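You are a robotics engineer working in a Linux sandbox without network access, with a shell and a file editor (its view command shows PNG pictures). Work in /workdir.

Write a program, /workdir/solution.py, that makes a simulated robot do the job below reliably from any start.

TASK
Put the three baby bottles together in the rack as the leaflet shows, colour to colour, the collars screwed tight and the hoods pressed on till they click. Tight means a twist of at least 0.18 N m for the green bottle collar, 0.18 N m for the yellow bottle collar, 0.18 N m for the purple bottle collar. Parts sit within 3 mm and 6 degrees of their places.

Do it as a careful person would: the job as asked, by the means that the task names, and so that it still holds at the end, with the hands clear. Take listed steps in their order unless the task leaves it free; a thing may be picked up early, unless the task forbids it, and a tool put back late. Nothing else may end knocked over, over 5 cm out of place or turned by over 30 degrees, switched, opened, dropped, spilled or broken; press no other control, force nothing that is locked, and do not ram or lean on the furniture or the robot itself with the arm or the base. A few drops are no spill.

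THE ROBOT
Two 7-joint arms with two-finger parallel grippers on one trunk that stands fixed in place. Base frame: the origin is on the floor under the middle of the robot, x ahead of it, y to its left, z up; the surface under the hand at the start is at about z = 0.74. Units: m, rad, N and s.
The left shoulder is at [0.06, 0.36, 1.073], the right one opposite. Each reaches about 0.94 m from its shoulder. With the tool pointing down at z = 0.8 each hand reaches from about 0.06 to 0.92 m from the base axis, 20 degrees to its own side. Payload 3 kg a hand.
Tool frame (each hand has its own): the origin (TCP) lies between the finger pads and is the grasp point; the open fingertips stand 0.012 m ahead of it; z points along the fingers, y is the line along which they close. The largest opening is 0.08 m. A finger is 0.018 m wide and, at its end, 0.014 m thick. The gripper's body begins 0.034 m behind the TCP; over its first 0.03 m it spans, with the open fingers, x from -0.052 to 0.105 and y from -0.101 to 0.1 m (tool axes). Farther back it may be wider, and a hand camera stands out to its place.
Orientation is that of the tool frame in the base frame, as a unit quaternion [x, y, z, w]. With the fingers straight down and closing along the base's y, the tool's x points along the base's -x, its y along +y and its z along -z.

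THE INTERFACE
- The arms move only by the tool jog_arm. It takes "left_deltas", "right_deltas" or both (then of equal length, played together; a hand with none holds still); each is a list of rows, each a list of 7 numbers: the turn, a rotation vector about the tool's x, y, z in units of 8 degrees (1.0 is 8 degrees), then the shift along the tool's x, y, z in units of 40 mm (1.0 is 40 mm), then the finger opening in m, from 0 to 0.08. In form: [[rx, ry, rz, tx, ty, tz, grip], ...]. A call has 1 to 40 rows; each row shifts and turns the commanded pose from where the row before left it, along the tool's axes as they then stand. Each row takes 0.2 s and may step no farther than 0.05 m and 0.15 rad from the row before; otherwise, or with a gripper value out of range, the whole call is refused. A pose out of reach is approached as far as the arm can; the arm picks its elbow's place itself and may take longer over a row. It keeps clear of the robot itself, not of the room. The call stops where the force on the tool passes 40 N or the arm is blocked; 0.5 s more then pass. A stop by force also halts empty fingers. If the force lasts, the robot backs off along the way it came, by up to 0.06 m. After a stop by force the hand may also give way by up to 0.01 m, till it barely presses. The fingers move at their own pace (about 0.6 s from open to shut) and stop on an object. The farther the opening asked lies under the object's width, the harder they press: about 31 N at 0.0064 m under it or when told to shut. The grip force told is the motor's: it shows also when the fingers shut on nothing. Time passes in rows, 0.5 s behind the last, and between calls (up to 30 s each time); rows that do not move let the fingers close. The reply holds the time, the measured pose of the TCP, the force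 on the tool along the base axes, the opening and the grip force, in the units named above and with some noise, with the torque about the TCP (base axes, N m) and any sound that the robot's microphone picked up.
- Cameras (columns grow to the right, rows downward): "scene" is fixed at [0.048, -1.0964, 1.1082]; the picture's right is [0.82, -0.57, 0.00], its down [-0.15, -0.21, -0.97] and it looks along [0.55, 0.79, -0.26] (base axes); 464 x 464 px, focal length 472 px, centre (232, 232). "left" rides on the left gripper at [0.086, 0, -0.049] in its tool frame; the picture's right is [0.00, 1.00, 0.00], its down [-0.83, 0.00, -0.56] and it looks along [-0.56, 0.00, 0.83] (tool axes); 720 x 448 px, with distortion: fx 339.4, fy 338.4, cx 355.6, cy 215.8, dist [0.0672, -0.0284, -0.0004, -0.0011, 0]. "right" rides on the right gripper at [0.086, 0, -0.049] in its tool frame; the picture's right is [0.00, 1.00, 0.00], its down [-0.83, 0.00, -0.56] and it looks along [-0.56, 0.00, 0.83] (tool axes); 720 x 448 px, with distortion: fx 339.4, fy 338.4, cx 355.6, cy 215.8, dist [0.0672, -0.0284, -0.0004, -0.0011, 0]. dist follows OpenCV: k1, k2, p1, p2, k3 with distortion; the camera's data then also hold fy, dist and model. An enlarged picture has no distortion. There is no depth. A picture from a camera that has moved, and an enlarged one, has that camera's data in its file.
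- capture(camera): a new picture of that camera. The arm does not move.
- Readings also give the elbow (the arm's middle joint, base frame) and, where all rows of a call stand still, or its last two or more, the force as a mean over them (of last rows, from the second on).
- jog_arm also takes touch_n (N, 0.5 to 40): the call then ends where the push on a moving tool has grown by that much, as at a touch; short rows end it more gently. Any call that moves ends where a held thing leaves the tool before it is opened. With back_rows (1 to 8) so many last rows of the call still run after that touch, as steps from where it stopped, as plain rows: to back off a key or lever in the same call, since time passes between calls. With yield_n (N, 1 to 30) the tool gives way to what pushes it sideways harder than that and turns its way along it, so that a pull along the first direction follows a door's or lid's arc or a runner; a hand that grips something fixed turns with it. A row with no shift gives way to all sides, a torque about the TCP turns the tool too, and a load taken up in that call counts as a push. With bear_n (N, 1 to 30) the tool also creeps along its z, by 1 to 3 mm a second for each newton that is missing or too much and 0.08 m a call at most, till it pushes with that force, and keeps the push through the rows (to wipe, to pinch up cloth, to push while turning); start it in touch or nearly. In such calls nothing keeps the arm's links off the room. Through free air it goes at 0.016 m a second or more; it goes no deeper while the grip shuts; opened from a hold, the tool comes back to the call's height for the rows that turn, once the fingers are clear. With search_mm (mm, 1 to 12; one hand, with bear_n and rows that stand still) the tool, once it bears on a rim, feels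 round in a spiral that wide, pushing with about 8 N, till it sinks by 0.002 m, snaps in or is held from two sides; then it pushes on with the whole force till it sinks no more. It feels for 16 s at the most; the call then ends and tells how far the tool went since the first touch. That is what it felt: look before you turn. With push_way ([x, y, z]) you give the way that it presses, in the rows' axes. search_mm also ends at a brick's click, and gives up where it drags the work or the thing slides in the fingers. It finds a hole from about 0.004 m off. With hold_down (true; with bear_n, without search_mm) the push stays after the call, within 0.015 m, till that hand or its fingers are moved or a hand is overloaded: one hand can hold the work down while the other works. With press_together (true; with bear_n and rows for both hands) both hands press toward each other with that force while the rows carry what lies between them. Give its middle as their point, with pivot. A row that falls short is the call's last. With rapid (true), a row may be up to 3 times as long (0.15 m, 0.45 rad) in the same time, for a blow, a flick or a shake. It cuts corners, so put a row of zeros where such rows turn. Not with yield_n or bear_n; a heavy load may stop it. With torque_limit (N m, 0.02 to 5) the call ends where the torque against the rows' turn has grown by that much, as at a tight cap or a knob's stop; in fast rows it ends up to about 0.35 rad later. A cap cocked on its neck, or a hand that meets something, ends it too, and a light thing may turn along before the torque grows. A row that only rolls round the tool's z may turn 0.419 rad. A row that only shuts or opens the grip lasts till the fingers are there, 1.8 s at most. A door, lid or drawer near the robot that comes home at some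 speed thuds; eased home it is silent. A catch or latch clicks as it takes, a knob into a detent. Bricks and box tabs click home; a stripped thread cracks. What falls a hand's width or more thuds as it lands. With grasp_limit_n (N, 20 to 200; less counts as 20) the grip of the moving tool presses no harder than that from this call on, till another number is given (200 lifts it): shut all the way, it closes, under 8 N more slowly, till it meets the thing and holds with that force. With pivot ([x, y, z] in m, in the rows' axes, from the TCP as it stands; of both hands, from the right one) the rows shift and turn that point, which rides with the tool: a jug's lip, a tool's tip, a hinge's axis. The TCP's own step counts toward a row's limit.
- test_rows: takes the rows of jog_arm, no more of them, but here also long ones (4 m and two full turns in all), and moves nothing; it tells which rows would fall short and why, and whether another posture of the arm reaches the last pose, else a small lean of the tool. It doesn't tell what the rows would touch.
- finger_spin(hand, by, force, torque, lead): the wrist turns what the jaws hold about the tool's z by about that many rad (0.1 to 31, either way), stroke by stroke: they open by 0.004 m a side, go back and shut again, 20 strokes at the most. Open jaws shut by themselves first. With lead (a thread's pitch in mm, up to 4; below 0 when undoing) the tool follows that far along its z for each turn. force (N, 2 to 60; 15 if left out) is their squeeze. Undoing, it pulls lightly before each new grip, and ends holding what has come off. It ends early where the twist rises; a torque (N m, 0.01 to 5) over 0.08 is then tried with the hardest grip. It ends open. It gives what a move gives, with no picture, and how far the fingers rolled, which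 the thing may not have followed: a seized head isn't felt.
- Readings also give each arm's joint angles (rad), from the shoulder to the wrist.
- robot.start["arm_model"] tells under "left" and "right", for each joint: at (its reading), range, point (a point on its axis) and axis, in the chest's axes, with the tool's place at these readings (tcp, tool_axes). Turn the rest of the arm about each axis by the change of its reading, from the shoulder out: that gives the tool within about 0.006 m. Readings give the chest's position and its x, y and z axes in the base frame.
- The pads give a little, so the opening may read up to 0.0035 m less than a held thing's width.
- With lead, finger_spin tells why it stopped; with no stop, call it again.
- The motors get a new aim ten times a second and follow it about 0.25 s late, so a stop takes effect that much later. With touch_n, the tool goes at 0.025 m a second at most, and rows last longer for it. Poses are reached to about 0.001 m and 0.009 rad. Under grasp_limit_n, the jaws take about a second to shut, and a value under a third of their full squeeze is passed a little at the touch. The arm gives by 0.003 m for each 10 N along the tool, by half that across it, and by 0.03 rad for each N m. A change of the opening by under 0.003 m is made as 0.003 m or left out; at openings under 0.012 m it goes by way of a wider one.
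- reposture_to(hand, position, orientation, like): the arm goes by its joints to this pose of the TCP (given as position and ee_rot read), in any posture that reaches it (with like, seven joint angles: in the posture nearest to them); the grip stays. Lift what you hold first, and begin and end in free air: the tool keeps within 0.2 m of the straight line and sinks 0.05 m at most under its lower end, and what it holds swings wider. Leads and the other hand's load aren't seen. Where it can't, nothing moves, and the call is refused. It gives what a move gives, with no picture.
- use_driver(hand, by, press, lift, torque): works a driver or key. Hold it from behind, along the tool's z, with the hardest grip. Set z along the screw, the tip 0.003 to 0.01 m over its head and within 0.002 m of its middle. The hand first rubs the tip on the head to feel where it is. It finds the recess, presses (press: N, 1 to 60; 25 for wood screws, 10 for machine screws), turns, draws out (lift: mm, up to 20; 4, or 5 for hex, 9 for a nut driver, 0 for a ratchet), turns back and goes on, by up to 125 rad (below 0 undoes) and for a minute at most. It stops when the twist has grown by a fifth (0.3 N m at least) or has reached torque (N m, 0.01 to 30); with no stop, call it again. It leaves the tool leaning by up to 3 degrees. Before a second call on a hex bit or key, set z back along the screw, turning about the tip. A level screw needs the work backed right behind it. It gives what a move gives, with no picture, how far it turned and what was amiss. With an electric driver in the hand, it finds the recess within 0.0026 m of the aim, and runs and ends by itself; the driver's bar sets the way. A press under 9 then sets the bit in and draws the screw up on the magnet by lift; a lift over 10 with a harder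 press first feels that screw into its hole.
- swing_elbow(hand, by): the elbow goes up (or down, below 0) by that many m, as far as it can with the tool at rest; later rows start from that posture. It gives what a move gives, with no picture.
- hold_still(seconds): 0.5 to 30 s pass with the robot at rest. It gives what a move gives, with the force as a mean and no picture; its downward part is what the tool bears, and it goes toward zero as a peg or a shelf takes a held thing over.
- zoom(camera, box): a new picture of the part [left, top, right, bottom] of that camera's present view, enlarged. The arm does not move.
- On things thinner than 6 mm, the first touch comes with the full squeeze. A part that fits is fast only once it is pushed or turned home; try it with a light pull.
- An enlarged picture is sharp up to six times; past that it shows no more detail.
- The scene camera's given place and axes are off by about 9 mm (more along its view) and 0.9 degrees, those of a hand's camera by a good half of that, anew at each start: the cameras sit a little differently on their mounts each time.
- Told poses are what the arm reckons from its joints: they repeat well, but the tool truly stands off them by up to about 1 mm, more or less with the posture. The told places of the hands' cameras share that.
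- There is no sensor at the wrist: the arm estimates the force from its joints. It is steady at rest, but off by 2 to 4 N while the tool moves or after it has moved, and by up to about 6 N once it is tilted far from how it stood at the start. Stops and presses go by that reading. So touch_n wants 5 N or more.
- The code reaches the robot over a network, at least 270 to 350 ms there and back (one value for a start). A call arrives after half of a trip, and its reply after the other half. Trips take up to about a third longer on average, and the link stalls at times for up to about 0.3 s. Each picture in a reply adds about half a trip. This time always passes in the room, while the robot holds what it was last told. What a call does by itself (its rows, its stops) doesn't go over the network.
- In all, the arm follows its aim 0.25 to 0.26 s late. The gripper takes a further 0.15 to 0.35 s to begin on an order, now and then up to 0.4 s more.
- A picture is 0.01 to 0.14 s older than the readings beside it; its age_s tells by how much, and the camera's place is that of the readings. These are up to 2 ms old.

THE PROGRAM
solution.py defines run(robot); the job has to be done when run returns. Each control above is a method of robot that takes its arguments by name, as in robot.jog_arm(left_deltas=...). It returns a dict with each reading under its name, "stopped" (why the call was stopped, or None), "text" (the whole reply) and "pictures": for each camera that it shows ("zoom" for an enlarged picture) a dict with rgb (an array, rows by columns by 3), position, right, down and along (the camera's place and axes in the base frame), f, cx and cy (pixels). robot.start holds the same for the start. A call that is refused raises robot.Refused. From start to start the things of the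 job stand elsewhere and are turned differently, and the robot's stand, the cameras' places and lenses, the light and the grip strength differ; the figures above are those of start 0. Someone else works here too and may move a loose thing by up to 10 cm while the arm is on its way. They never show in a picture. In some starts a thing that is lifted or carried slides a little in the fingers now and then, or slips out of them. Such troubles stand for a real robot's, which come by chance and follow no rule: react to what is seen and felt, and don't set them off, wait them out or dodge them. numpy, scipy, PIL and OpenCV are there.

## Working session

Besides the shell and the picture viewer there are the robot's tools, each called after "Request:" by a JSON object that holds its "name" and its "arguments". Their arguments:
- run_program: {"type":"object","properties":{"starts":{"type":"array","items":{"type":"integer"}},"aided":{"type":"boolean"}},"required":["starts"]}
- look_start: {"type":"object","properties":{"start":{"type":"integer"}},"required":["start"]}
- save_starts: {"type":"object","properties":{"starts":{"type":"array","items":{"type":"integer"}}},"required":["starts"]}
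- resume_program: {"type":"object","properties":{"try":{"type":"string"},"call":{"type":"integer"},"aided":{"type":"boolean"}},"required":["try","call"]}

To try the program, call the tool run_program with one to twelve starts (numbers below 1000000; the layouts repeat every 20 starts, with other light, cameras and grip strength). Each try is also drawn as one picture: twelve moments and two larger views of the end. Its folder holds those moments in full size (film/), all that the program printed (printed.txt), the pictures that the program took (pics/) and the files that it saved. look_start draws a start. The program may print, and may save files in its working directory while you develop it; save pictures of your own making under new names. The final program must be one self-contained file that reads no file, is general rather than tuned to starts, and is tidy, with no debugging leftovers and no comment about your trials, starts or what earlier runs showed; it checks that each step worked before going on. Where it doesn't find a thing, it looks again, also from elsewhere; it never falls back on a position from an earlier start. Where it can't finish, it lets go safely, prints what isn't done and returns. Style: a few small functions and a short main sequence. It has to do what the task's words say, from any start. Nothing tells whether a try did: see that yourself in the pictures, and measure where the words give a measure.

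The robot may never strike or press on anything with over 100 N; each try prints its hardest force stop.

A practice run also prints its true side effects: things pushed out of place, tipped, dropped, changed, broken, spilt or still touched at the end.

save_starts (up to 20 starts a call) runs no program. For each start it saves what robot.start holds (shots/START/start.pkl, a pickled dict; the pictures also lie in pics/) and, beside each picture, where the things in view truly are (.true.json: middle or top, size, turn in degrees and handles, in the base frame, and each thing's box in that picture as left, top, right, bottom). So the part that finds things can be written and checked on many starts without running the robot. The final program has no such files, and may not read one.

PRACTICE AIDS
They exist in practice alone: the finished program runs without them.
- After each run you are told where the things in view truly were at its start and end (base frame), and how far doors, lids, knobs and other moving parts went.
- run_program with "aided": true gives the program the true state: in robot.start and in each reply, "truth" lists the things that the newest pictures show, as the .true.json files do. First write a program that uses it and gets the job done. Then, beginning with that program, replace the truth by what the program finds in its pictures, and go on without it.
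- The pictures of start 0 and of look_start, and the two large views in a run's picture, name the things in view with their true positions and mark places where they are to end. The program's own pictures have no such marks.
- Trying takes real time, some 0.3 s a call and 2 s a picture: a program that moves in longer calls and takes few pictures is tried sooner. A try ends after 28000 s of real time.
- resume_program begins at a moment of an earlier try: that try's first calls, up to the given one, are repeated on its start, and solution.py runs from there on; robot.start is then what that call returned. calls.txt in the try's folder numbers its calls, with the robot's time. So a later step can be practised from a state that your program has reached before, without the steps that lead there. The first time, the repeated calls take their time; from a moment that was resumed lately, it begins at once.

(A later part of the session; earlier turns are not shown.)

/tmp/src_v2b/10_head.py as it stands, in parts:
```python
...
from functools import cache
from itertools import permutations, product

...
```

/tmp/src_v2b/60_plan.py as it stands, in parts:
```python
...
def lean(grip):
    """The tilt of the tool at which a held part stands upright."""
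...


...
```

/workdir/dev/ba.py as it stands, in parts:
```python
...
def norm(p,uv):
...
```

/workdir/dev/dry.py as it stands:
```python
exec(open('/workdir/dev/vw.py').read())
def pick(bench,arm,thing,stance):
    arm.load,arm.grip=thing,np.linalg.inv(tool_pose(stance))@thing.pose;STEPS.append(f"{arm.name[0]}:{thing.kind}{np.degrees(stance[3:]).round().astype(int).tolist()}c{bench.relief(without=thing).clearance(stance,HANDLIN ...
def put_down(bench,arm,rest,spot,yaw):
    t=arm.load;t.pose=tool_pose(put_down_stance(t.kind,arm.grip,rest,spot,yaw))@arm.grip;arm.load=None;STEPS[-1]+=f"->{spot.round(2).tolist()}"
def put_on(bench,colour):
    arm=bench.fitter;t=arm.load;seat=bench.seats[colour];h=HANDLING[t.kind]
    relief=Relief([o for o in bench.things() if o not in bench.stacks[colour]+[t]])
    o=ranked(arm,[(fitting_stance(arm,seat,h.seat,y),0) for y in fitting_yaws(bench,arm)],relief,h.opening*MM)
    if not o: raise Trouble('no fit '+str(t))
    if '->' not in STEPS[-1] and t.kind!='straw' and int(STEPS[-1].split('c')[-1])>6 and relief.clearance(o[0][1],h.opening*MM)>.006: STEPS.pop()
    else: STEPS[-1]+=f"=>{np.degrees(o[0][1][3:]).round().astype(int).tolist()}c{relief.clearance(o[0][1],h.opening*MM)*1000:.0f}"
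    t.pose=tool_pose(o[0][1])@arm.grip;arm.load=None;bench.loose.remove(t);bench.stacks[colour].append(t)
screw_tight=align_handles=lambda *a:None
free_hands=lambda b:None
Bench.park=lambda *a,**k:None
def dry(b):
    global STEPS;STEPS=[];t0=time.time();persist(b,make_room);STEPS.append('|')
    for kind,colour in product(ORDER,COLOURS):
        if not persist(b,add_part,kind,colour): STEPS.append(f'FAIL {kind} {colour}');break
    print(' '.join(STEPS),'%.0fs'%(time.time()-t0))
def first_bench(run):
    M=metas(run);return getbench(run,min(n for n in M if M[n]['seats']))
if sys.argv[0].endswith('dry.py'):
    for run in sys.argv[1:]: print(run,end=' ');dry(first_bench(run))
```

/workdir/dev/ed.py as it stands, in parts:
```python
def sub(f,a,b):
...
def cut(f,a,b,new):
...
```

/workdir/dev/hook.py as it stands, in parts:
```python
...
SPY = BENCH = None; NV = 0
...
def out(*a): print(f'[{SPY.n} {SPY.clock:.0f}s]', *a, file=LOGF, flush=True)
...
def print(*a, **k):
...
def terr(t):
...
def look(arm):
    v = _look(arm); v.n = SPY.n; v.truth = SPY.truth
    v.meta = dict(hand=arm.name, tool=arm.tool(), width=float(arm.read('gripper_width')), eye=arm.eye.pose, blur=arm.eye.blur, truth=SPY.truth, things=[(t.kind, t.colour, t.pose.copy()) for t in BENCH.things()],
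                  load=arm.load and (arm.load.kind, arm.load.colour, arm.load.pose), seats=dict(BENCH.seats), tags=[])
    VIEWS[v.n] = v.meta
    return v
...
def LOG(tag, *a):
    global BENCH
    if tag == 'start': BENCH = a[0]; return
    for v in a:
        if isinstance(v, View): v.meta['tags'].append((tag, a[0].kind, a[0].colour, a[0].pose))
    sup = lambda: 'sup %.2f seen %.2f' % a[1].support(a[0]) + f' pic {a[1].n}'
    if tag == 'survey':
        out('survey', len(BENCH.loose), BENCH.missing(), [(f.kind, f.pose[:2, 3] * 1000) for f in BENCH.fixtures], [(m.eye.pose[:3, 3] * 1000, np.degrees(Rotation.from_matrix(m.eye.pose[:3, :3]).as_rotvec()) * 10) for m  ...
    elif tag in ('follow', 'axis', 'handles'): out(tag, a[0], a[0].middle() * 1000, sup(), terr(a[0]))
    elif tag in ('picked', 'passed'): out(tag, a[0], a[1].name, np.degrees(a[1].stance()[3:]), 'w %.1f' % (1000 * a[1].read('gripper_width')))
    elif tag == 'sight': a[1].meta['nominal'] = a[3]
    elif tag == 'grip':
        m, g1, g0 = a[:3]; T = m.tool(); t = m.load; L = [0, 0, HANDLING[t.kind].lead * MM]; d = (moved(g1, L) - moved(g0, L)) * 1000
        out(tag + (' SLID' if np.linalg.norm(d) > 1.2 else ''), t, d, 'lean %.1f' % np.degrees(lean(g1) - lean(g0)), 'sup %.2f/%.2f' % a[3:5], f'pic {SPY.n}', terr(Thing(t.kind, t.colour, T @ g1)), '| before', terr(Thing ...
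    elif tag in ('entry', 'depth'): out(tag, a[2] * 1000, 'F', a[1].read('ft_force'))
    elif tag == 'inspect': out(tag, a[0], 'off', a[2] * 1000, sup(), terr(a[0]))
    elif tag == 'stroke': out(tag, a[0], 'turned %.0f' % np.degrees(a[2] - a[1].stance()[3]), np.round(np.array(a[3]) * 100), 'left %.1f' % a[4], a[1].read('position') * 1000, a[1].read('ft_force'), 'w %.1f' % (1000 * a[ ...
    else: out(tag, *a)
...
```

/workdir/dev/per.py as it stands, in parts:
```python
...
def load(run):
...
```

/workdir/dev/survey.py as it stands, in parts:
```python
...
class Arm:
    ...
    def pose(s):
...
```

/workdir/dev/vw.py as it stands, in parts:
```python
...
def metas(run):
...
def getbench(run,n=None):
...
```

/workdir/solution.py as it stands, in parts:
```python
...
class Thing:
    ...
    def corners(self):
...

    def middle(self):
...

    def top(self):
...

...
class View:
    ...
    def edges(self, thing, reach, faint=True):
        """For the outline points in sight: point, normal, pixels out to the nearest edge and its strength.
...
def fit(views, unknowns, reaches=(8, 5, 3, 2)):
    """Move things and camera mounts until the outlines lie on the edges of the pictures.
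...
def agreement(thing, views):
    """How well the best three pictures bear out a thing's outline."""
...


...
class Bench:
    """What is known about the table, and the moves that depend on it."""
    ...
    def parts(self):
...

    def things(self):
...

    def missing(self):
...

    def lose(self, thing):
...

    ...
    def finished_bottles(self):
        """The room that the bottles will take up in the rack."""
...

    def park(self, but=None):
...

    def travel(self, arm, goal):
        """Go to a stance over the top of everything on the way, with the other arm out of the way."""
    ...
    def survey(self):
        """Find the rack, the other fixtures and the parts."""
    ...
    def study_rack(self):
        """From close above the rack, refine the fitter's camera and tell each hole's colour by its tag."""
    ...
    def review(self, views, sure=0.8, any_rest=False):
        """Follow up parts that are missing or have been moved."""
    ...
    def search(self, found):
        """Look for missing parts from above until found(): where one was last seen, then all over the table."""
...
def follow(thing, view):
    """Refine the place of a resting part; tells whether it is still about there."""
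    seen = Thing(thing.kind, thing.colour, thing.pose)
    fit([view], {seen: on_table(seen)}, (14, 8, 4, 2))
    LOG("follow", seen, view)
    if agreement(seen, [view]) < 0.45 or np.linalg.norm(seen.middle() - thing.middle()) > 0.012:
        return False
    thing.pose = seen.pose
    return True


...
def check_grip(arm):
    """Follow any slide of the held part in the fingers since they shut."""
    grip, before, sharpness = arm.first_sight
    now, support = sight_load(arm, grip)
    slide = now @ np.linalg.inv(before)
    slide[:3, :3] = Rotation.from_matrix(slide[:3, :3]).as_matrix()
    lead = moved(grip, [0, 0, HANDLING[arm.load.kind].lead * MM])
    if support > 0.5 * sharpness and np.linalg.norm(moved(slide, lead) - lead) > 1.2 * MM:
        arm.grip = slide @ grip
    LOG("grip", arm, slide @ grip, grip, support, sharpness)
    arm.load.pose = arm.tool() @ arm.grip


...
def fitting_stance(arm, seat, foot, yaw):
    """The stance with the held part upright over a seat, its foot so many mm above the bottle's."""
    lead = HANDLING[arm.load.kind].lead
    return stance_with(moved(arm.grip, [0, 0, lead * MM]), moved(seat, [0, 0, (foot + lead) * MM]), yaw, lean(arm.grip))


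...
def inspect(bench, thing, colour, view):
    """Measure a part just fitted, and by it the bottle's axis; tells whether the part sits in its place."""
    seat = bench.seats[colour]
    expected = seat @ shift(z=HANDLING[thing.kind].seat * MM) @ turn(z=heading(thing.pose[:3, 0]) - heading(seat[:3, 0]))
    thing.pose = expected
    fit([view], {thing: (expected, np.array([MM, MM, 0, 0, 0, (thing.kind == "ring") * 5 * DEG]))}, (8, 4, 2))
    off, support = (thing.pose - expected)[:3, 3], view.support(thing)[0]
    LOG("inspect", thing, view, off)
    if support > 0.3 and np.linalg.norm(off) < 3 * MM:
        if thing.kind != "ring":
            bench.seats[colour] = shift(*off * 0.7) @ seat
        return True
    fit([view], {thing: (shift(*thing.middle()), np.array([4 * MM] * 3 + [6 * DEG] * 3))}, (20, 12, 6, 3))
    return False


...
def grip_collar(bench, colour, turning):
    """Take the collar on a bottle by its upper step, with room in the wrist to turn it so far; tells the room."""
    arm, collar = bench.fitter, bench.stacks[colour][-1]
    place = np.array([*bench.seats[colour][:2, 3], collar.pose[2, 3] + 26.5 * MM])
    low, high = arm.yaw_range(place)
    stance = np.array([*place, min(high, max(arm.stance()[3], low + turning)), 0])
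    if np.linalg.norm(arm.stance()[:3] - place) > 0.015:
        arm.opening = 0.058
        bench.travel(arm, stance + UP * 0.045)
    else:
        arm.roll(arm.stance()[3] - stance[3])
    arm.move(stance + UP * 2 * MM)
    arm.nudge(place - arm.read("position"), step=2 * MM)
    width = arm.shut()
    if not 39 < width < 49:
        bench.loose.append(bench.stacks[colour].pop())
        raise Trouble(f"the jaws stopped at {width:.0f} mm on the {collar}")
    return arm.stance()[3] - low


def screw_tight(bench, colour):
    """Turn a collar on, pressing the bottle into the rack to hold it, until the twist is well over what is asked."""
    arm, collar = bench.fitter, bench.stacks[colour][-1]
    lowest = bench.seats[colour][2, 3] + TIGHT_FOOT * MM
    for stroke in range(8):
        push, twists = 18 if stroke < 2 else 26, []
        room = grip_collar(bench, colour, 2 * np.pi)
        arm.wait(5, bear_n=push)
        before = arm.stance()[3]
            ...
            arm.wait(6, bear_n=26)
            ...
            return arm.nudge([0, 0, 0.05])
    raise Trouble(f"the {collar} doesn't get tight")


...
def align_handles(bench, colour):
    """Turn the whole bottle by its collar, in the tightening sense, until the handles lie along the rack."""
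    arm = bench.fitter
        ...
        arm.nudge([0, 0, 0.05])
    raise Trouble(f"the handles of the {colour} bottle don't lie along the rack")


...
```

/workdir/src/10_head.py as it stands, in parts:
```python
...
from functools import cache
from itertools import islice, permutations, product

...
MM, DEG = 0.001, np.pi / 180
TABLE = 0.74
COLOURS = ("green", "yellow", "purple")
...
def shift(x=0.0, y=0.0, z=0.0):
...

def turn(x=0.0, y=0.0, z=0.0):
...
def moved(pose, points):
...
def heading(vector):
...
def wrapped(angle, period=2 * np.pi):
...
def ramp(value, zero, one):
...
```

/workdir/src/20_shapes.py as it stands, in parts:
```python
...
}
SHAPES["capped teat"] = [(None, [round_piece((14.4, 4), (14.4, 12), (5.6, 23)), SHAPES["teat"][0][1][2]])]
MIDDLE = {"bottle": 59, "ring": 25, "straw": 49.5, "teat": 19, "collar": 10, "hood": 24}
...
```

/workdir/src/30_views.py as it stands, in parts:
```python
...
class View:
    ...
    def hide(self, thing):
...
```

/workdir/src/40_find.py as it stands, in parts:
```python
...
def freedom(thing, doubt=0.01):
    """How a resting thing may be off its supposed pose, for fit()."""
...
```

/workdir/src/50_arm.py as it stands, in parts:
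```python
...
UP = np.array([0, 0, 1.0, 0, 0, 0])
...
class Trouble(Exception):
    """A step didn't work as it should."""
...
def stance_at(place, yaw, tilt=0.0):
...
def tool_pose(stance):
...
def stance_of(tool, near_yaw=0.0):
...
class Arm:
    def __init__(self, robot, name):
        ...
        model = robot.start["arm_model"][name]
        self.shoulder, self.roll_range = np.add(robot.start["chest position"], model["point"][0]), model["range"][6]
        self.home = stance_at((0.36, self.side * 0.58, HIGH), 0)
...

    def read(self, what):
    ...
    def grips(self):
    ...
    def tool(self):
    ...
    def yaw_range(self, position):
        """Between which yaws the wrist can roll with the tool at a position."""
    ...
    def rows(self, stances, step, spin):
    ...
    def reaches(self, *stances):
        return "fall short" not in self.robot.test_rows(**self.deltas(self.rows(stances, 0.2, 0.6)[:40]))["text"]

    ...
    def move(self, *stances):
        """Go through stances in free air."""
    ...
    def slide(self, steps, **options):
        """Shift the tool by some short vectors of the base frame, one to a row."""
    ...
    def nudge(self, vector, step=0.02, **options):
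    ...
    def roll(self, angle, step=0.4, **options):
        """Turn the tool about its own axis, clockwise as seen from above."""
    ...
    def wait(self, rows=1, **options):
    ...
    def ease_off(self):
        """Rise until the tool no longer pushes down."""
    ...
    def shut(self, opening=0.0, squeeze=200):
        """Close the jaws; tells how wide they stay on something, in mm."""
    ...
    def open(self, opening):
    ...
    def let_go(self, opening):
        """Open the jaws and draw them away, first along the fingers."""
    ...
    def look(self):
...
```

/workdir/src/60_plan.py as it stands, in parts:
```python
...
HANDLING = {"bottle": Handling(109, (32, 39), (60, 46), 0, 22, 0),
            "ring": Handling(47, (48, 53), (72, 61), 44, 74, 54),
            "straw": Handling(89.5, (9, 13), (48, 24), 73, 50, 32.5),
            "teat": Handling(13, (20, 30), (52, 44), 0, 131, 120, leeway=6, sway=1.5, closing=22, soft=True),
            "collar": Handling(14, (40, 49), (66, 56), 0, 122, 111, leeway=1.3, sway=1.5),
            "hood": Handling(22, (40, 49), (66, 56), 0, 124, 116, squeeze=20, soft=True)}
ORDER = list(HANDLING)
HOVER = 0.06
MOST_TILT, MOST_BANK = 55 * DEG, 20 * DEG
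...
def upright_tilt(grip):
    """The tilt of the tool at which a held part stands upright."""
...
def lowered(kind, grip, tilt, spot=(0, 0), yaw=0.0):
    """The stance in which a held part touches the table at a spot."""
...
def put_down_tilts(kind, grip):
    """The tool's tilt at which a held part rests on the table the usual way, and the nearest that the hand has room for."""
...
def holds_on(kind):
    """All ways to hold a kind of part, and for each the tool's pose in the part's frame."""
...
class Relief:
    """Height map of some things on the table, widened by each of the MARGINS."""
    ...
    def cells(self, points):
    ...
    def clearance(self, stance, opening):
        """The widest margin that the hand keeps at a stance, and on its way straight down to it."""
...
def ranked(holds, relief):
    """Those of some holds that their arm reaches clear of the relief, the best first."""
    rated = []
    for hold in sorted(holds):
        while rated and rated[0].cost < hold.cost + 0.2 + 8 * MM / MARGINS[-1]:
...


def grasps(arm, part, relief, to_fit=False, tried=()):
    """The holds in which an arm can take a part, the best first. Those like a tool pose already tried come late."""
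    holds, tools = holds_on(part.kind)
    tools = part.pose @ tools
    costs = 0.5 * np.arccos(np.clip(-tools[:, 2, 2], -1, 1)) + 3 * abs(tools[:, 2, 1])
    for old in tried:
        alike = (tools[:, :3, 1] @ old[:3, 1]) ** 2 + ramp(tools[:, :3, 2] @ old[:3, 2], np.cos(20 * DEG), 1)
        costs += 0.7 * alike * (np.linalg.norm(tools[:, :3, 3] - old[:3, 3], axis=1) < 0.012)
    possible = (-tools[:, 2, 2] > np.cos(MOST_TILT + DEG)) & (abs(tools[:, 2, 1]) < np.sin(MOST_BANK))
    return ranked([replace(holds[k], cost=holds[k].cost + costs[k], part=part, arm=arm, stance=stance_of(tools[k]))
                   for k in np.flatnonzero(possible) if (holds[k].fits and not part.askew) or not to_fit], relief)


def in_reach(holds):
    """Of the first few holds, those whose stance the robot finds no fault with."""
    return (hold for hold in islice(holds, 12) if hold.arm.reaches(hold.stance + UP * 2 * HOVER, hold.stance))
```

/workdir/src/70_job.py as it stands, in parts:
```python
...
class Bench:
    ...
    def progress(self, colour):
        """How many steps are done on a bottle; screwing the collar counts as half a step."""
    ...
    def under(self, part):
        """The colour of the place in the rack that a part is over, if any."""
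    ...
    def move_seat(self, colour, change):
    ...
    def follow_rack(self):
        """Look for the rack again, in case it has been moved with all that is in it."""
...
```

```bash
cd /workdir; python - <<'E'
import sys;sys.path[:0]=['/workdir/dev']
from ed import *
sub('src/50_arm.py','self.rows(stances, 0.2, 0.6)[:40]','self.rows(stances, 0.2, 0.6)')
sub('src/10_head.py','import islice, permutations','import permutations')
f='src/60_plan.py'
sub(f,'''    """Those of some holds that their arm reaches clear of the relief, the best first."""
    rated = []
    for hold in sorted(holds):''','''    """Of holds in the order of their cost, those that the arm reaches clear of the relief, the best first."""
    rated = []
    for hold in holds:''')
cut(f,'def grasps(',None,'''def grasps(arm, part, relief, to_fit=False, tried=()):
    """The holds in which an arm can take a part, the best first. Those like a tool pose already tried come late."""
    holds, tools = holds_on(part.kind)
    tools = part.pose @ tools
    slope, bank = np.arccos(np.clip(-tools[:, 2, 2], -1, 1)), np.arcsin(np.clip(abs(tools[:, 2, 1]), 0, 1))
    costs = [hold.cost for hold in holds] + 0.5 * slope + 3 * bank
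    for old in tried:
        alike = (tools[:, :3, 1] @ old[:3, 1]) ** 2 + ramp(tools[:, :3, 2] @ old[:3, 2], np.cos(20 * DEG), 1)
        costs += 0.7 * alike * (np.linalg.norm(tools[:, :3, 3] - old[:3, 3], axis=1) < 0.012)
    possible = (slope < MOST_TILT + DEG) & (bank < MOST_BANK)
    possible &= [not to_fit or (hold.fits and not part.askew) for hold in holds]
    return ranked((replace(holds[k], cost=costs[k], part=part, arm=arm, stance=stance_of(tools[k]))
                   for k in np.argsort(costs) if possible[k]), relief)


def first_in_reach(*rankings):
    """The best hold whose stance the robot finds no fault with, or None."""
    failed = []
    for hold in heapq.merge(*rankings):
        if len(failed) < 15 and all(np.linalg.norm((hold.stance - old) * [10, 10, 10, 1, 1, 1]) > 0.2 for old in failed):
            if hold.arm.reaches(hold.stance + UP * 2 * HOVER, hold.stance):
                return hold
            failed.append(hold.stance)
    return None
''')
E
cat > src/80_steps.py <<'E'


# ---------------------------------------------------------------- taking parts and putting them down

def follow(part, view):
    """Refine the place of a resting part; tells whether it is still about there."""
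    seen = replace(part)
    fit([view], {seen: freedom(seen)}, (14, 8, 4, 2))
    LOG("follow", seen, view)
    if agreement(seen, [view]) < 0.45 or np.linalg.norm(seen.middle() - part.middle()) > 0.012:
        return False
    part.pose = seen.pose
    return True


def sight(arm, view, grip, spread):
    """The held part's pose in the tool frame as a picture makes it look, and how well the picture bears it out."""
    seen = replace(arm.hold.part, pose=arm.tool() @ grip)
    fit([view], {seen: (arm.tool(), np.multiply(spread, [MM, MM, MM, DEG, DEG, DEG]))}, (20, 12, 6, 3, 2))
    LOG("sight", seen, view)
    return np.linalg.inv(arm.tool()) @ seen.pose, view.support(seen)[0]


def check_grip(arm, view):
    """Follow any slide of the held part in the fingers since they shut."""
    hold, slanted = arm.hold, abs(upright_tilt(arm.hold.grip)) > 10 * DEG
    before, sharpness = hold.sight
    now, support = sight(arm, view, before, (2 * slanted, 0, 4, 0, 3 * slanted, 0))
    slid, lead = now @ np.linalg.inv(before) @ hold.grip, [0, 0, HANDLING[hold.part.kind].lead * MM]
    LOG("grip", arm, slid, hold.grip, support, sharpness)
    if support > 0.5 * sharpness and np.linalg.norm(moved(slid, lead) - moved(hold.grip, lead)) > 1.3 * MM:
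        hold.grip, hold.part.pose = slid, arm.tool() @ slid


def take(bench, hold):
    """From just above a part, go down and shut the jaws on it."""
    arm, handling = hold.arm, HANDLING[hold.part.kind]
    bench.tried.append(tool_pose(hold.stance))
    arm.move(hold.stance + UP * (HOVER - 0.015))
    clear = all(arm.nudge(hold.stance[:3] + [0, 0, above] - arm.read("position"), step=5 * MM, touch_n=9)
                for above in (8 * MM, 0))
    width = arm.shut(handling.closing * MM, handling.squeeze) if clear else 0
    LOG("picked", hold, arm)
    if not hold.widths[0] < width < hold.widths[1]:
        arm.let_go(hold.opening)
        bench.lose(hold.part)
        raise Trouble(f"the jaws didn't get hold of the {hold.part}")
    miss = np.linalg.inv(arm.tool()) @ tool_pose(hold.stance)
    arm.hold = replace(hold, grip=shift(miss[0, 3], 0, miss[2, 3]) @ turn(y=miss[0, 2]) @ hold.grip)


def pick(bench, hold):
    """Look at a part from just above its hold, take it and lift it."""
    arm, part = hold.arm, hold.part
    arm.opening = hold.opening
    bench.travel(arm, hold.stance + UP * HOVER)
    view = arm.look()
    if not follow(part, view):
        bench.lose(part)
    bench.review([view])
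    stance = stance_of(part.pose @ np.linalg.inv(hold.grip), hold.stance[3])
    if part not in bench.loose or np.linalg.norm(stance[:3] - hold.stance[:3]) > 0.015:
        raise Trouble(f"the {part} isn't where it was")
    if not bench.relief(without=part).clearance(stance, hold.opening):
        raise Trouble(f"something is in the way of the {part}")
    take(bench, replace(hold, stance=stance))
    if hold.fits and arm is bench.fitter and not HANDLING[part.kind].soft:
        arm.hold.sight = sight(arm, arm.look(), arm.hold.grip, (2, 0.5, 3, 0.5, 3, part.kind == "ring"))
    arm.nudge([0, 0, 0.025], step=0.01)


def free_spots(bench, relief, arm):
    """Places among the things on the table, with room around them, that this arm and the fitter reach; the best first."""
    room = cv2.distanceTransform((relief.top == 0).astype(np.uint8), cv2.DIST_L2, 5) * relief.CELL
    spots = np.array(list(product(np.arange(0.3, 0.9, 0.02), np.arange(-0.8, 0.8, 0.02))))
    inside = np.array([cv2.pointPolygonTest(bench.safe_area, tuple(spot), True) for spot in spots])
    spans = np.array([np.linalg.norm(spots - each.shoulder[:2], axis=1) for each in (arm, bench.fitter)])
    cost = 0.15 * np.sum(ramp(abs(spans - 0.52), 0.13, 0.43), axis=0) - np.minimum(room[relief.cells(spots)], 0.1)
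    cost += 0.02 * np.linalg.norm(spots - bench.rack.middle()[:2], axis=1) + 0.02 * ramp(inside, 0.04, 0) + (inside < -0.005)
    for _ in range(12):
        best = spots[cost.argmin()]
        cost[np.linalg.norm(spots - best, axis=1) < 0.05] = np.inf
        yield best


def at_rest(hold, spot, yaw):
    """A held part as it will lie or stand once it has been let go at a spot."""
    ideal = put_down_tilts(hold.part.kind, hold.grip)[0]
    return replace(hold.part, askew=False, pose=tool_pose(lowered(hold.part.kind, hold.grip, ideal, spot, yaw)) @ hold.grip)


def ways_to_put_down(bench, hold):
    """Stances in which to leave a held part so that the fitter can take it as it needs, the best first."""
    kind, ways = hold.part.kind, []
    relief = Relief([thing for thing in bench.things() if thing is not hold.part] + bench.finished_bottles())
    tilt = put_down_tilts(kind, hold.grip)[1]
    for count, spot in enumerate(free_spots(bench, relief, hold.arm)):
        stances = [lowered(kind, hold.grip, tilt, spot, yaw) for yaw in np.arange(0, 360, 30) * DEG]
        for way in ranked([replace(hold, cost=0.1 * count, stance=stance) for stance in stances], relief):
            placed = at_rest(hold, spot, way.stance[3])
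            if relief.widened[3][relief.cells(placed.corners())].max() < TABLE + 5 * MM:
                ways.append(way)
                way.cost += next((then.cost for then in grasps(bench.fitter, placed, relief, True)), 10)
                if kind not in ("ring", "straw"):
                    break
        if count >= 4 and any(way.cost < 10 for way in ways):
            break
    return sorted(ways)


def put_down(bench, arm):
    """Leave the held part on the table, or else where it was taken, and see that it stays behind."""
    hold, part = arm.hold, arm.hold.part
    stance = (first_in_reach(ways_to_put_down(bench, hold)) or hold).stance
    bench.travel(arm, stance + UP * 0.015)
    arm.nudge(stance[:3] - [0, 0, 2.5 * MM] - arm.read("position"), step=2.5 * MM, touch_n=6)
    LOG("passed", hold, arm)
    arm.let_go(hold.opening)
    part.pose, part.askew = at_rest(hold, part.middle()[:2], stance[3]).pose, False
    view = arm.look()
    if not follow(part, view):
        if arm.shut(squeeze=20):
            arm.hold = hold
            raise Trouble(f"the {part} clings to a finger")
        bench.lose(part)
        bench.review([view])


def pass_over(bench, parts):
    """Put one of some parts where the fitter can take it as it needs, or else a neighbour that is in the way."""
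    def distance(other):
        return min(np.linalg.norm(other.middle() - part.middle()) for part in parts)

    bench.park()
    neighbours = sorted((other for other in bench.loose if 0 < distance(other) < 0.15), key=distance)
    for group in [parts] + [[other] for other in neighbours]:
        hold = first_in_reach(*(grasps(arm, part, bench.relief(without=part), False, bench.tried)
                                for part in group for arm in bench.arms))
        if hold:
            pick(bench, hold)
            return put_down(bench, hold.arm)
    raise Trouble(f"there is no way to take the {parts[0]}")


def make_room(bench):
    """Move those parts away from the rack that will be much harder to get at once it is full."""
    def least_cost(part, others):
        relief = Relief(others)
        return next((hold.cost for hold in heapq.merge(*(grasps(arm, part, relief) for arm in bench.arms))), np.inf)

    for part in list(bench.loose):
        beside = abs(moved(np.linalg.inv(bench.rack.pose), part.middle()))
        if part.kind != "bottle" and part in bench.loose and np.all(beside[:2] < (0.14, 0.3)) and not bench.under(part):
            later = [other for other in bench.loose if other is not part and ORDER.index(other.kind) >= ORDER.index(part.kind)]
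            then = least_cost(part, bench.fixtures + bench.finished_bottles() + later)
            if then > 1.8 and then > 1 + least_cost(part, [thing for thing in bench.things() if thing is not part]):
                pass_over(bench, [part])


# ---------------------------------------------------------------- fitting parts

def fitting_stance(hold, seat, foot, yaw):
    """The stance with the held part upright over a seat, its foot so many mm above the bottle's."""
    lead, stance = HANDLING[hold.part.kind].lead, stance_at((0, 0, 0), yaw, upright_tilt(hold.grip))
    stance[:3] = moved(seat, [0, 0, (foot + lead) * MM]) - moved(tool_pose(stance) @ hold.grip, [0, 0, lead * MM])
    return stance


def fitting_yaws(bench, hold):
    if hold.part.kind != "ring":
        return np.arange(0, 360, 15) * DEG
    handles = heading((tool_pose(np.zeros(6)) @ hold.grip)[:3, 0])
    return heading(bench.rack.pose[:3, 1]) - handles + np.array([0, np.pi])


def upright_on(seat, part, foot):
    """The pose of a part upright over a seat and turned as it is, its foot so many mm above the bottle's."""
    return shift(*moved(seat, [0, 0, foot * MM])) @ turn(z=heading(part.pose[:3, 0]))


def way_to(part, seat, foot):
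    """The shift that brings a part over a seat, its foot so many mm above the bottle's."""
    lead = HANDLING[part.kind].lead
    return moved(seat, [0, 0, (foot + lead) * MM]) - moved(part.pose, [0, 0, lead * MM])


def aim(bench, colour, view):
    """Bring a bottle's place up to date by what shows on top of it, or by the rack; tells whether that is as expected."""
    stack = bench.stacks[colour]
    mark = [bench.rack, *(part for part in stack if part.kind in ("bottle", "straw", "teat"))][-1]
    seen = replace(mark, kind="capped teat" if len(stack) > 4 else mark.kind)
    fit([view], {seen: (shift(*mark.middle()), np.array([4 * MM, 4 * MM, 0, 0, 0, 0]))}, (14, 8, 4, 2))
    support, share = view.support(seen)
    LOG("aim", replace(seen, kind=mark.kind), view, (seen.pose - mark.pose)[:3, 3], support, share)
    expected = support > (0.18 if mark.kind in ("bottle", "straw") else 0.5)
    if expected and share > 0.55 and mark is not bench.rack:
        bench.move_seat(colour, seen.pose @ np.linalg.inv(mark.pose))
    return share < 0.2 or (expected and np.linalg.norm(seen.pose - mark.pose) < (3 if mark is bench.rack else 9) * MM)


def line_up(arm, seat):
    """Bring the held part to just above where it meets the bottle."""
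    part = arm.hold.part
    for above, step in ((7, 5 * MM), (3.5, 2 * MM)):
        if not arm.nudge(way_to(part, seat, HANDLING[part.kind].entry + above), step, touch_n=9):
            break
    LOG("entry", part, arm, way_to(part, seat, HANDLING[part.kind].entry))


def insert(arm, seat):
    """Lower the held part into its place, in small circles where it tends to catch; tells whether it got there."""
    part, handling = arm.hold.part, HANDLING[arm.hold.part.kind]
    for sway in (handling.sway, handling.sway, 2.2, 2.2):
        way = way_to(part, seat, handling.seat - 3)
        heights = np.linspace(0, way[2], int(np.clip(-way[2] / MM / (0.45 if sway else 2.5), 2, 39)) + 1)[1:]
        radii, angles = sway * MM * ramp(heights - way[2], 4 * MM, 6.5 * MM), np.arange(len(heights)) * 60 * DEG
        path = np.column_stack([way[0] + radii * np.cos(angles), way[1] + radii * np.sin(angles), heights])
        arm.slide(np.diff(path, axis=0, prepend=0), touch_n=10)
        LOG("depth", part, arm, way_to(part, seat, handling.seat))
        if way_to(part, seat, handling.seat)[2] > -handling.leeway * MM:
            return True
        if way_to(part, seat, handling.seat - 3)[2] - way[2] < 2 * MM:
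            line_up(arm, seat)
    return False


def press_on(arm):
    """Press the held hood down, harder and harder; tells whether it clicked."""
    arm.clicked = False
    arm.nudge([0, 0, -0.018], step=2 * MM, touch_n=6)
    for push in (22, 26, 30):
        if not arm.clicked:
            arm.wait(8, bear_n=push, grasp_limit_n=push)
    for _ in range(3):
        if not arm.clicked:
            arm.nudge([0, 0, -1.2 * MM])
    return arm.clicked


def inspect(bench, part, colour, view):
    """Measure a part just fitted, and by it the bottle's axis; tells whether the part sits in its place."""
    seen = replace(part)
    fit([view], {seen: (part.pose, np.array([MM, MM, 0, 0, 0, (part.kind == "ring") * 5 * DEG]))}, (8, 4, 2))
    off = (seen.pose - part.pose)[:3, 3]
    LOG("inspect", seen, view, off)
    if view.support(seen)[0] < 0.25 or np.linalg.norm(off) > 2.5 * MM:
        return False
    if part.kind != "ring":
        bench.move_seat(colour, shift(*off * 0.7))
    part.pose = seen.pose
    return True


def settle(bench, colour):
    """Fit the part that the fitter holds right over a bottle, let go and see that it sits.

    A collar or a hood may have taken hold of the bottle, so it is never carried away again."""
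    arm, seat, home = bench.fitter, bench.seats[colour], False
    hold, part, handling = arm.hold, arm.hold.part, HANDLING[arm.hold.part.kind]
    with suppress(Dropped):
        line_up(arm, seat)
        home = press_on(arm) if part.kind == "hood" else insert(arm, seat)
        if not home and part.kind not in ("collar", "hood"):
            arm.nudge(way_to(part, seat, handling.entry + 15) * [0, 0, 1])
            raise Trouble(f"the {part} doesn't go into its place")
        if not home and part.kind == "collar":
            arm.nudge(way_to(part, seat, handling.seat), step=2 * MM, touch_n=6)
    bench.tried.append(arm.tool())
    arm.let_go(hold.opening)
    part.pose = upright_on(seat, part, handling.seat)
    if not (home and (inspect(bench, part, colour, arm.look()) or part.kind == "hood")):
        raise Trouble(f"the {part} doesn't sit in its place")
    bench.loose.remove(part)
    bench.stacks[colour].append(part)
    bench.tried.clear()


def put_on(bench, colour):
    """Carry the part in the fitter's hand to a bottle, take aim and fit it."""
    arm, stack = bench.fitter, bench.stacks[colour]
    hold, handling = arm.hold, HANDLING[arm.hold.part.kind]
    for last_look in (False, True):
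        seat, relief = bench.seats[colour], Relief([thing for thing in bench.things() if thing not in stack + [hold.part]])
        stances = [fitting_stance(hold, seat, handling.seat, yaw) for yaw in fitting_yaws(bench, hold)]
        way = first_in_reach(ranked([replace(hold, cost=0, stance=stance) for stance in stances], relief))
        if not way:
            raise Trouble(f"the {hold.part} can't be brought to the rack in this hold")
        over = (max(thing.top() for thing in stack + [bench.rack]) - seat[2, 3]) / MM + 22
        over -= handling.lead if hold.part.kind == "ring" else 0
        bench.travel(arm, fitting_stance(hold, seat, over, way.stance[3]))
        view = arm.look()
        if hold.sight and not last_look:
            check_grip(arm, view)
        view.hide(hold.part)
        if aim(bench, colour, view) or last_look:
            break
        bench.follow_rack()
    arm.move(fitting_stance(hold, bench.seats[colour], over - 10, way.stance[3]))
    settle(bench, colour)


# ---------------------------------------------------------------- screwing

TIGHT, TIGHT_FOOT, PITCH, COLLAR_OPENING = 0.27, 104, 3, 0.058


def unseat_collar(bench, colour, reason):
    """Count a collar as lying loose on its bottle, so that it is taken and seated anew."""
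    collar = bench.stacks[colour].pop()
    collar.pose = upright_on(bench.seats[colour], collar, HANDLING["collar"].seat)
    bench.loose.append(collar)
    raise Trouble(f"the {collar} {reason}")


def grip_collar(bench, colour, turning):
    """Take the collar on a bottle by its upper step, with room in the wrist to turn it so far; tells the room."""
    arm, collar = bench.fitter, bench.stacks[colour][-1]
    place = np.array([*bench.seats[colour][:2, 3], collar.pose[2, 3] + 26.5 * MM])
    low, high = arm.yaw_range(place)
    stance = stance_at(place, min(high, max(arm.stance()[3], low + turning)))
    if np.linalg.norm(arm.stance()[:3] - place) > 0.015:
        arm.opening = COLLAR_OPENING
        bench.travel(arm, stance + UP * 0.045)
    else:
        arm.roll(arm.stance()[3] - stance[3])
    arm.move(stance + UP * 2 * MM)
    arm.nudge(place - arm.read("position"), step=2 * MM)
    if not 39 < arm.shut() < 49:
        arm.let_go(COLLAR_OPENING)
        unseat_collar(bench, colour, "can't be gripped to turn it")
    return arm.stance()[3] - low


def turn_collar(bench, colour, push):
    """One stroke of the wrist, with the bottle pressed into the rack to hold it."""
    arm, collar, room = bench.fitter, bench.stacks[colour][-1], grip_collar(bench, colour, 2 * np.pi)
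    before, lowest = arm.stance()[3], bench.seats[colour][2, 3] + TIGHT_FOOT * MM
    arm.wait(4, bear_n=push)
    arm.roll(room, bear_n=push)
    collar.pose[2, 3] = max(lowest, collar.pose[2, 3] - PITCH * MM * (before - arm.stance()[3]) / (2 * np.pi))
    LOG("stroke", colour, arm, before, [], (collar.pose[2, 3] - lowest) / MM)
    arm.ease_off()
    arm.open(COLLAR_OPENING)
    return collar.pose[2, 3] > lowest


def final_twist(bench, colour):
    """Press hard and turn a collar on in small steps; tells the twist that it bears."""
    arm, twists = bench.fitter, []
    grip_collar(bench, colour, 90 * DEG)
    before = arm.stance()[3]
    for push in (12, 19, 26):
        arm.wait(4, bear_n=push)
    for _ in range(8):
        arm.roll(5 * DEG, bear_n=26)
        twists.append(arm.read("moment")[2])
    LOG("stroke", colour, arm, before, twists, 0)
    arm.ease_off()
    arm.open(COLLAR_OPENING)
    return np.mean(twists[2:])


def screw_tight(bench, colour):
    """Turn a collar down its thread, and on until the twist is well over what is asked."""
    for _ in range(5):
        if not turn_collar(bench, colour, 13):
            break
    for push in (16, 19, 22, 22):
        if final_twist(bench, colour) > TIGHT:
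            return
        turn_collar(bench, colour, push)
    unseat_collar(bench, colour, "doesn't get tight")


def handle_angle(bench, colour):
    """By how much the handles of a bottle are turned off the rack's length, anticlockwise; its collar has to be down."""
    arm, ring = bench.fitter, bench.stacks[colour][1]
    bench.travel(arm, stance_at(moved(bench.seats[colour], [0, 0, 0.2]), arm.stance()[3]))
    view = arm.look()
    if not aim(bench, colour, view):
        unseat_collar(bench, colour, "hasn't gone down its thread")
    poses = [bench.seats[colour] @ shift(z=HANDLING["ring"].seat * MM) @ turn(z=yaw) for yaw in np.arange(0, 180, 6) * DEG]
    ring.pose = max(poses, key=lambda pose: np.sum(view.edges(replace(ring, pose=pose), 6)[3]))
    fit([view], {ring: (ring.pose, np.array([MM, MM, 0, 0, 0, 5 * DEG]))}, (8, 4, 2))
    LOG("handles", ring, view)
    return wrapped(heading(ring.pose[:3, 0]) - heading(bench.rack.pose[:3, 1]), np.pi)


def align_handles(bench, colour):
    """Turn the whole bottle by its collar, in the tightening sense, until the handles lie along the rack."""
    for _ in range(4):
        angle = handle_angle(bench, colour)
        if abs(angle) < 2.5 * DEG:
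            return
        grip_collar(bench, colour, angle % np.pi)
        bench.fitter.roll(angle % np.pi - 0.5 * DEG, step=0.2)
        bench.fitter.let_go(COLLAR_OPENING)
    raise Trouble(f"the handles of the {colour} bottle don't lie along the rack")
E
cat > src/90_main.py <<'E'


# ---------------------------------------------------------------- the job

def free_hands(bench):
    """Put down whatever is still held."""
    for arm in bench.arms:
        if arm.hold and arm.grips():
            put_down(bench, arm)
        elif arm.hold:
            bench.lose(arm.hold.part)
            arm.open(arm.hold.opening)
        arm.ease_off()


def add_part(bench, kind, colour):
    """Fit a part to a bottle, or else bring it to where the fitter can take it as it needs."""
    def candidates():
        return [part for part in bench.loose if part.kind == kind and part.colour in (colour, "blue", "beige")]

    if not candidates():
        bench.search(candidates)
    if not candidates():
        raise Trouble(f"no {kind} for the {colour} bottle is to be seen")
    arm, seat = bench.fitter, bench.seats[colour]
    perched = [part for part in candidates() if bench.under(part) == colour and part.lean() < 30 * DEG]
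    for part in perched:
        part.pose, part.askew = upright_on(seat, part, -way_to(part, seat, 0)[2] / MM), False
    bench.park(but=arm)
    hold = first_in_reach(*(grasps(arm, part, bench.relief(without=part), True, bench.tried)
                            for part in perched or candidates()))
    if not hold:
        pass_over(bench, candidates())
    elif perched:
        arm.opening = hold.opening
        bench.travel(arm, hold.stance + UP * HOVER)
        take(bench, hold)
        settle(bench, colour)
    else:
        pick(bench, hold)
        put_on(bench, colour)


def advance(bench, colour):
    """Set right what has gone wrong before, then get on with the next step of the leaflet for one bottle."""
    free_hands(bench)
    if bench.missing() and bench.last_seen is not None and not bench.sweeps:
        bench.search(lambda: not bench.missing())
    done = bench.progress(colour)
    if done < 2:
        make_room(bench)
    if done == 4.5:
        screw_tight(bench, colour)
        align_handles(bench, colour)
        bench.tight.add(colour)
    else:
        add_part(bench, ORDER[int(done)], colour)


def assemble(bench):
    """Take each step on all three bottles before the next; screw a collar as soon as it is on."""
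    tries = Counter()
    while steps := [step for step in ((bench.progress(colour), colour) for colour in COLOURS)
                    if step[0] < len(ORDER) and tries[step] < 14]:
        step = min(steps, key=lambda step: (int(step[0]), tries[step] // 5))
        tries[step] += 1
        try:
            advance(bench, step[1])
        except Trouble as trouble:
            print(f"Trouble: {trouble}")


def run(robot):
    bench = Bench(robot)
    LOG("start", bench)
    try:
        bench.survey()
        bench.study_rack()
        LOG("survey", bench)
        assemble(bench)
    except (Trouble, robot.Refused) as trouble:
        print(f"Trouble: {trouble}")
    for step in (free_hands, free_hands, Bench.park):
        with suppress(Trouble, robot.Refused):
            step(bench)
    for colour in COLOURS:
        if bench.progress(colour) < len(ORDER):
            print(f"Not done: the {colour} bottle, from its {ORDER[int(bench.progress(colour))]} on")
E
python - <<'E'
import sys;sys.path[:0]=['/workdir/dev']
from ed import *
f='/workdir/dev/hook.py'
sub(f,"load=arm.load and (arm.load.kind, arm.load.colour, arm.load.pose)","load=arm.hold and (arm.hold.part.kind, arm.hold.part.colour, arm.hold.part.pose)")
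sub(f,"(t.kind, t.colour, t.pose.copy())","(t.kind, t.colour, t.pose.copy(), t.askew)")
cut(f,"    elif tag in ('picked', 'passed')","    elif tag in ('entry'",'''    elif tag in ('picked', 'passed'): out(tag, a[0].part, 'ASKEW' * a[0].part.askew, a[1].name, a[1].read('position') * 1000, np.degrees(a[1].stance()[3:]), 'slant %.0f open %.0f cost %.1f w %.1f' % (np.degrees(upright_tilt(a[0].grip)), a[0].opening * 1000, a[0].cost, 1000 * a[1].read('gripper_width')))
    elif tag == 'sight': pass
    elif tag == 'aim': out(tag, a[0], 'off', a[2] * 1000, 'sup %.2f seen %.2f' % a[3:5], f'pic {a[1].n}', terr(a[0]) if a[0].colour else '', '| load', terr(BENCH.fitter.hold.part) if BENCH.fitter.hold else '')
    elif tag == 'grip':
        m, g1, g0 = a[:3]; T = m.tool(); t = m.hold.part; L = [0, 0, HANDLING[t.kind].lead * MM]; d = (moved(g1, L) - moved(g0, L)) * 1000
        out(tag + (' SLID' if np.linalg.norm(d) > 1.3 else ''), t, d, 'lean %.1f' % np.degrees(upright_tilt(g1) - upright_tilt(g0)), 'sup %.2f/%.2f' % a[3:5], f'pic {SPY.n}', terr(Thing(t.kind, t.colour, T @ g1)), '| before', terr(Thing(t.kind, t.colour, T @ g0)), np.degrees(m.stance()[3:]))
''')
open('/workdir/dev/dry.py','w').write('''exec(open('/workdir/dev/vw.py').read())
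def desc(hold,relief): return f"{np.degrees(hold.stance[3:]).round().astype(int).tolist()}s{np.degrees(upright_tilt(hold.grip)):.0f}o{hold.opening*1000:.0f}c{relief.clearance(hold.stance,hold.opening)*1000:.0f}${hold.cost:.1f}"
def pick(bench,hold):
    hold.arm.hold=replace(hold);STEPS.append(f"{hold.arm.name[0]}:{hold.part.kind}{desc(hold,bench.relief(hold.part))}")
def put_down(bench,arm):
    h=arm.hold;w=ways_to_put_down(bench,h)[0];spot=replace(h.part,pose=tool_pose(w.stance)@h.grip).middle()[:2];i,t=put_down_tilts(h.part.kind,h.grip)
    h.part.pose=at_rest(h,spot,w.stance[3]).pose;h.part.askew=False;arm.hold=None;STEPS[-1]+=f"->{spot.round(2).tolist()}t{t/DEG:.0f}/{i/DEG:.0f}"
    if h.cost<1.6 and h.part.kind!='straw': STEPS[-1]=STEPS[-1][:4]+'>'
def put_on(bench,colour):
    arm=bench.fitter;hold=arm.hold;t=hold.part;seat=bench.seats[colour];h=HANDLING[t.kind]
    relief=Relief([o for o in bench.things() if o not in bench.stacks[colour]+[t]])
    o=next(ranked([replace(hold,cost=0,stance=fitting_stance(hold,seat,h.seat,y)) for y in fitting_yaws(bench,hold)],relief),None)
    if not o: raise Trouble('no fit '+str(t))
    if hold.cost<(1.6+.5*(t.kind=='straw')) and o.cost<1.3: STEPS.pop()
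    else: STEPS[-1]+=f"=>{desc(o,relief)}"
    t.pose=tool_pose(o.stance)@hold.grip;arm.hold=None;bench.loose.remove(t);bench.stacks[colour].append(t)
screw_tight=align_handles=lambda *a:None
def free_hands(b):
    for a in b.arms: a.hold and put_down(b,a)
Bench.park=lambda *a,**k:None
def dry(b):
    global STEPS;STEPS=[];t0=time.time();assemble(b)
    print(' '.join(STEPS),[b.progress(c) for c in COLOURS],'%.0fs'%(time.time()-t0))
def first_bench(run):
    M=metas(run);return getbench(run,min(n for n in M if M[n]['seats']))
if sys.argv[0].endswith('dry.py'):
    for run in sys.argv[1:]: print(run,end=' ');dry(first_bench(run))
''')
E
./mk.sh; python -m pyflakes solution.py 2>/dev/null | head; python dev/dry.py 026_start41 026_start44 026_start57
```

```text
1571 solution.py
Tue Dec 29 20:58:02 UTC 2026
026_start41 l:bo> l:bo> l:ri> r:straw[114, -30, 7]s50o24c25$4.0=>[-15, 50, 0]s50o24c25$0.5 r:straw[-33, -9, 0]s70o48c16$1.2->[0.42, -0.62]t-10/-10 r:straw[101, -15, 0]s65o48c16$1.4->[0.48, 0.12]t-15/-15 [6.0, 6.0, 6.0] 10s
026_start44 r:te> l:bo> l:bo> l:ri> r:straw[165, -10, 0]s70o48c25$1.5->[0.54, -0.02]t-10/-10 r:straw[41, 0, 0]s80o36c25$1.5->[0.54, -0.02]t0/0 r:straw[-46, 4, 0]s85o36c16$1.7->[0.54, -0.02]t5/5 [6.0, 6.0, 6.0] 11s
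026_start57 Trouble: there is no way to take the blue straw
Trouble: there is no way to take the blue straw
Trouble: there is no way to take the blue straw
Trouble: there is no way to take the blue straw
Trouble: there is no way to take the blue straw
Trouble: there is no way to take the blue straw
Trouble: there is no way to take the blue straw
Trouble: there is no way to take the blue straw
Trouble: there is no way to take the blue straw
Trouble: there is no way to take the blue straw
Trouble: there is no way to take the blue straw
Trouble: there is no way to take the blue straw
Trouble: there is no way to take the blue straw
Trouble: there is no way to take the blue straw
l:ring[18, 40, 0]s40o72c25$2.0->[0.62, -0.08]t40/40 r:straw[22, 32, 0]s-50o48c25$2.5=>[105, -50, 0]s-50o48c25$0.5 r:straw[-98, -1, 0]s-80o18c6$3.3->[0.62, -0.58]t0/0 l:co> [6.0, 6.0, 2.0] 14s
```

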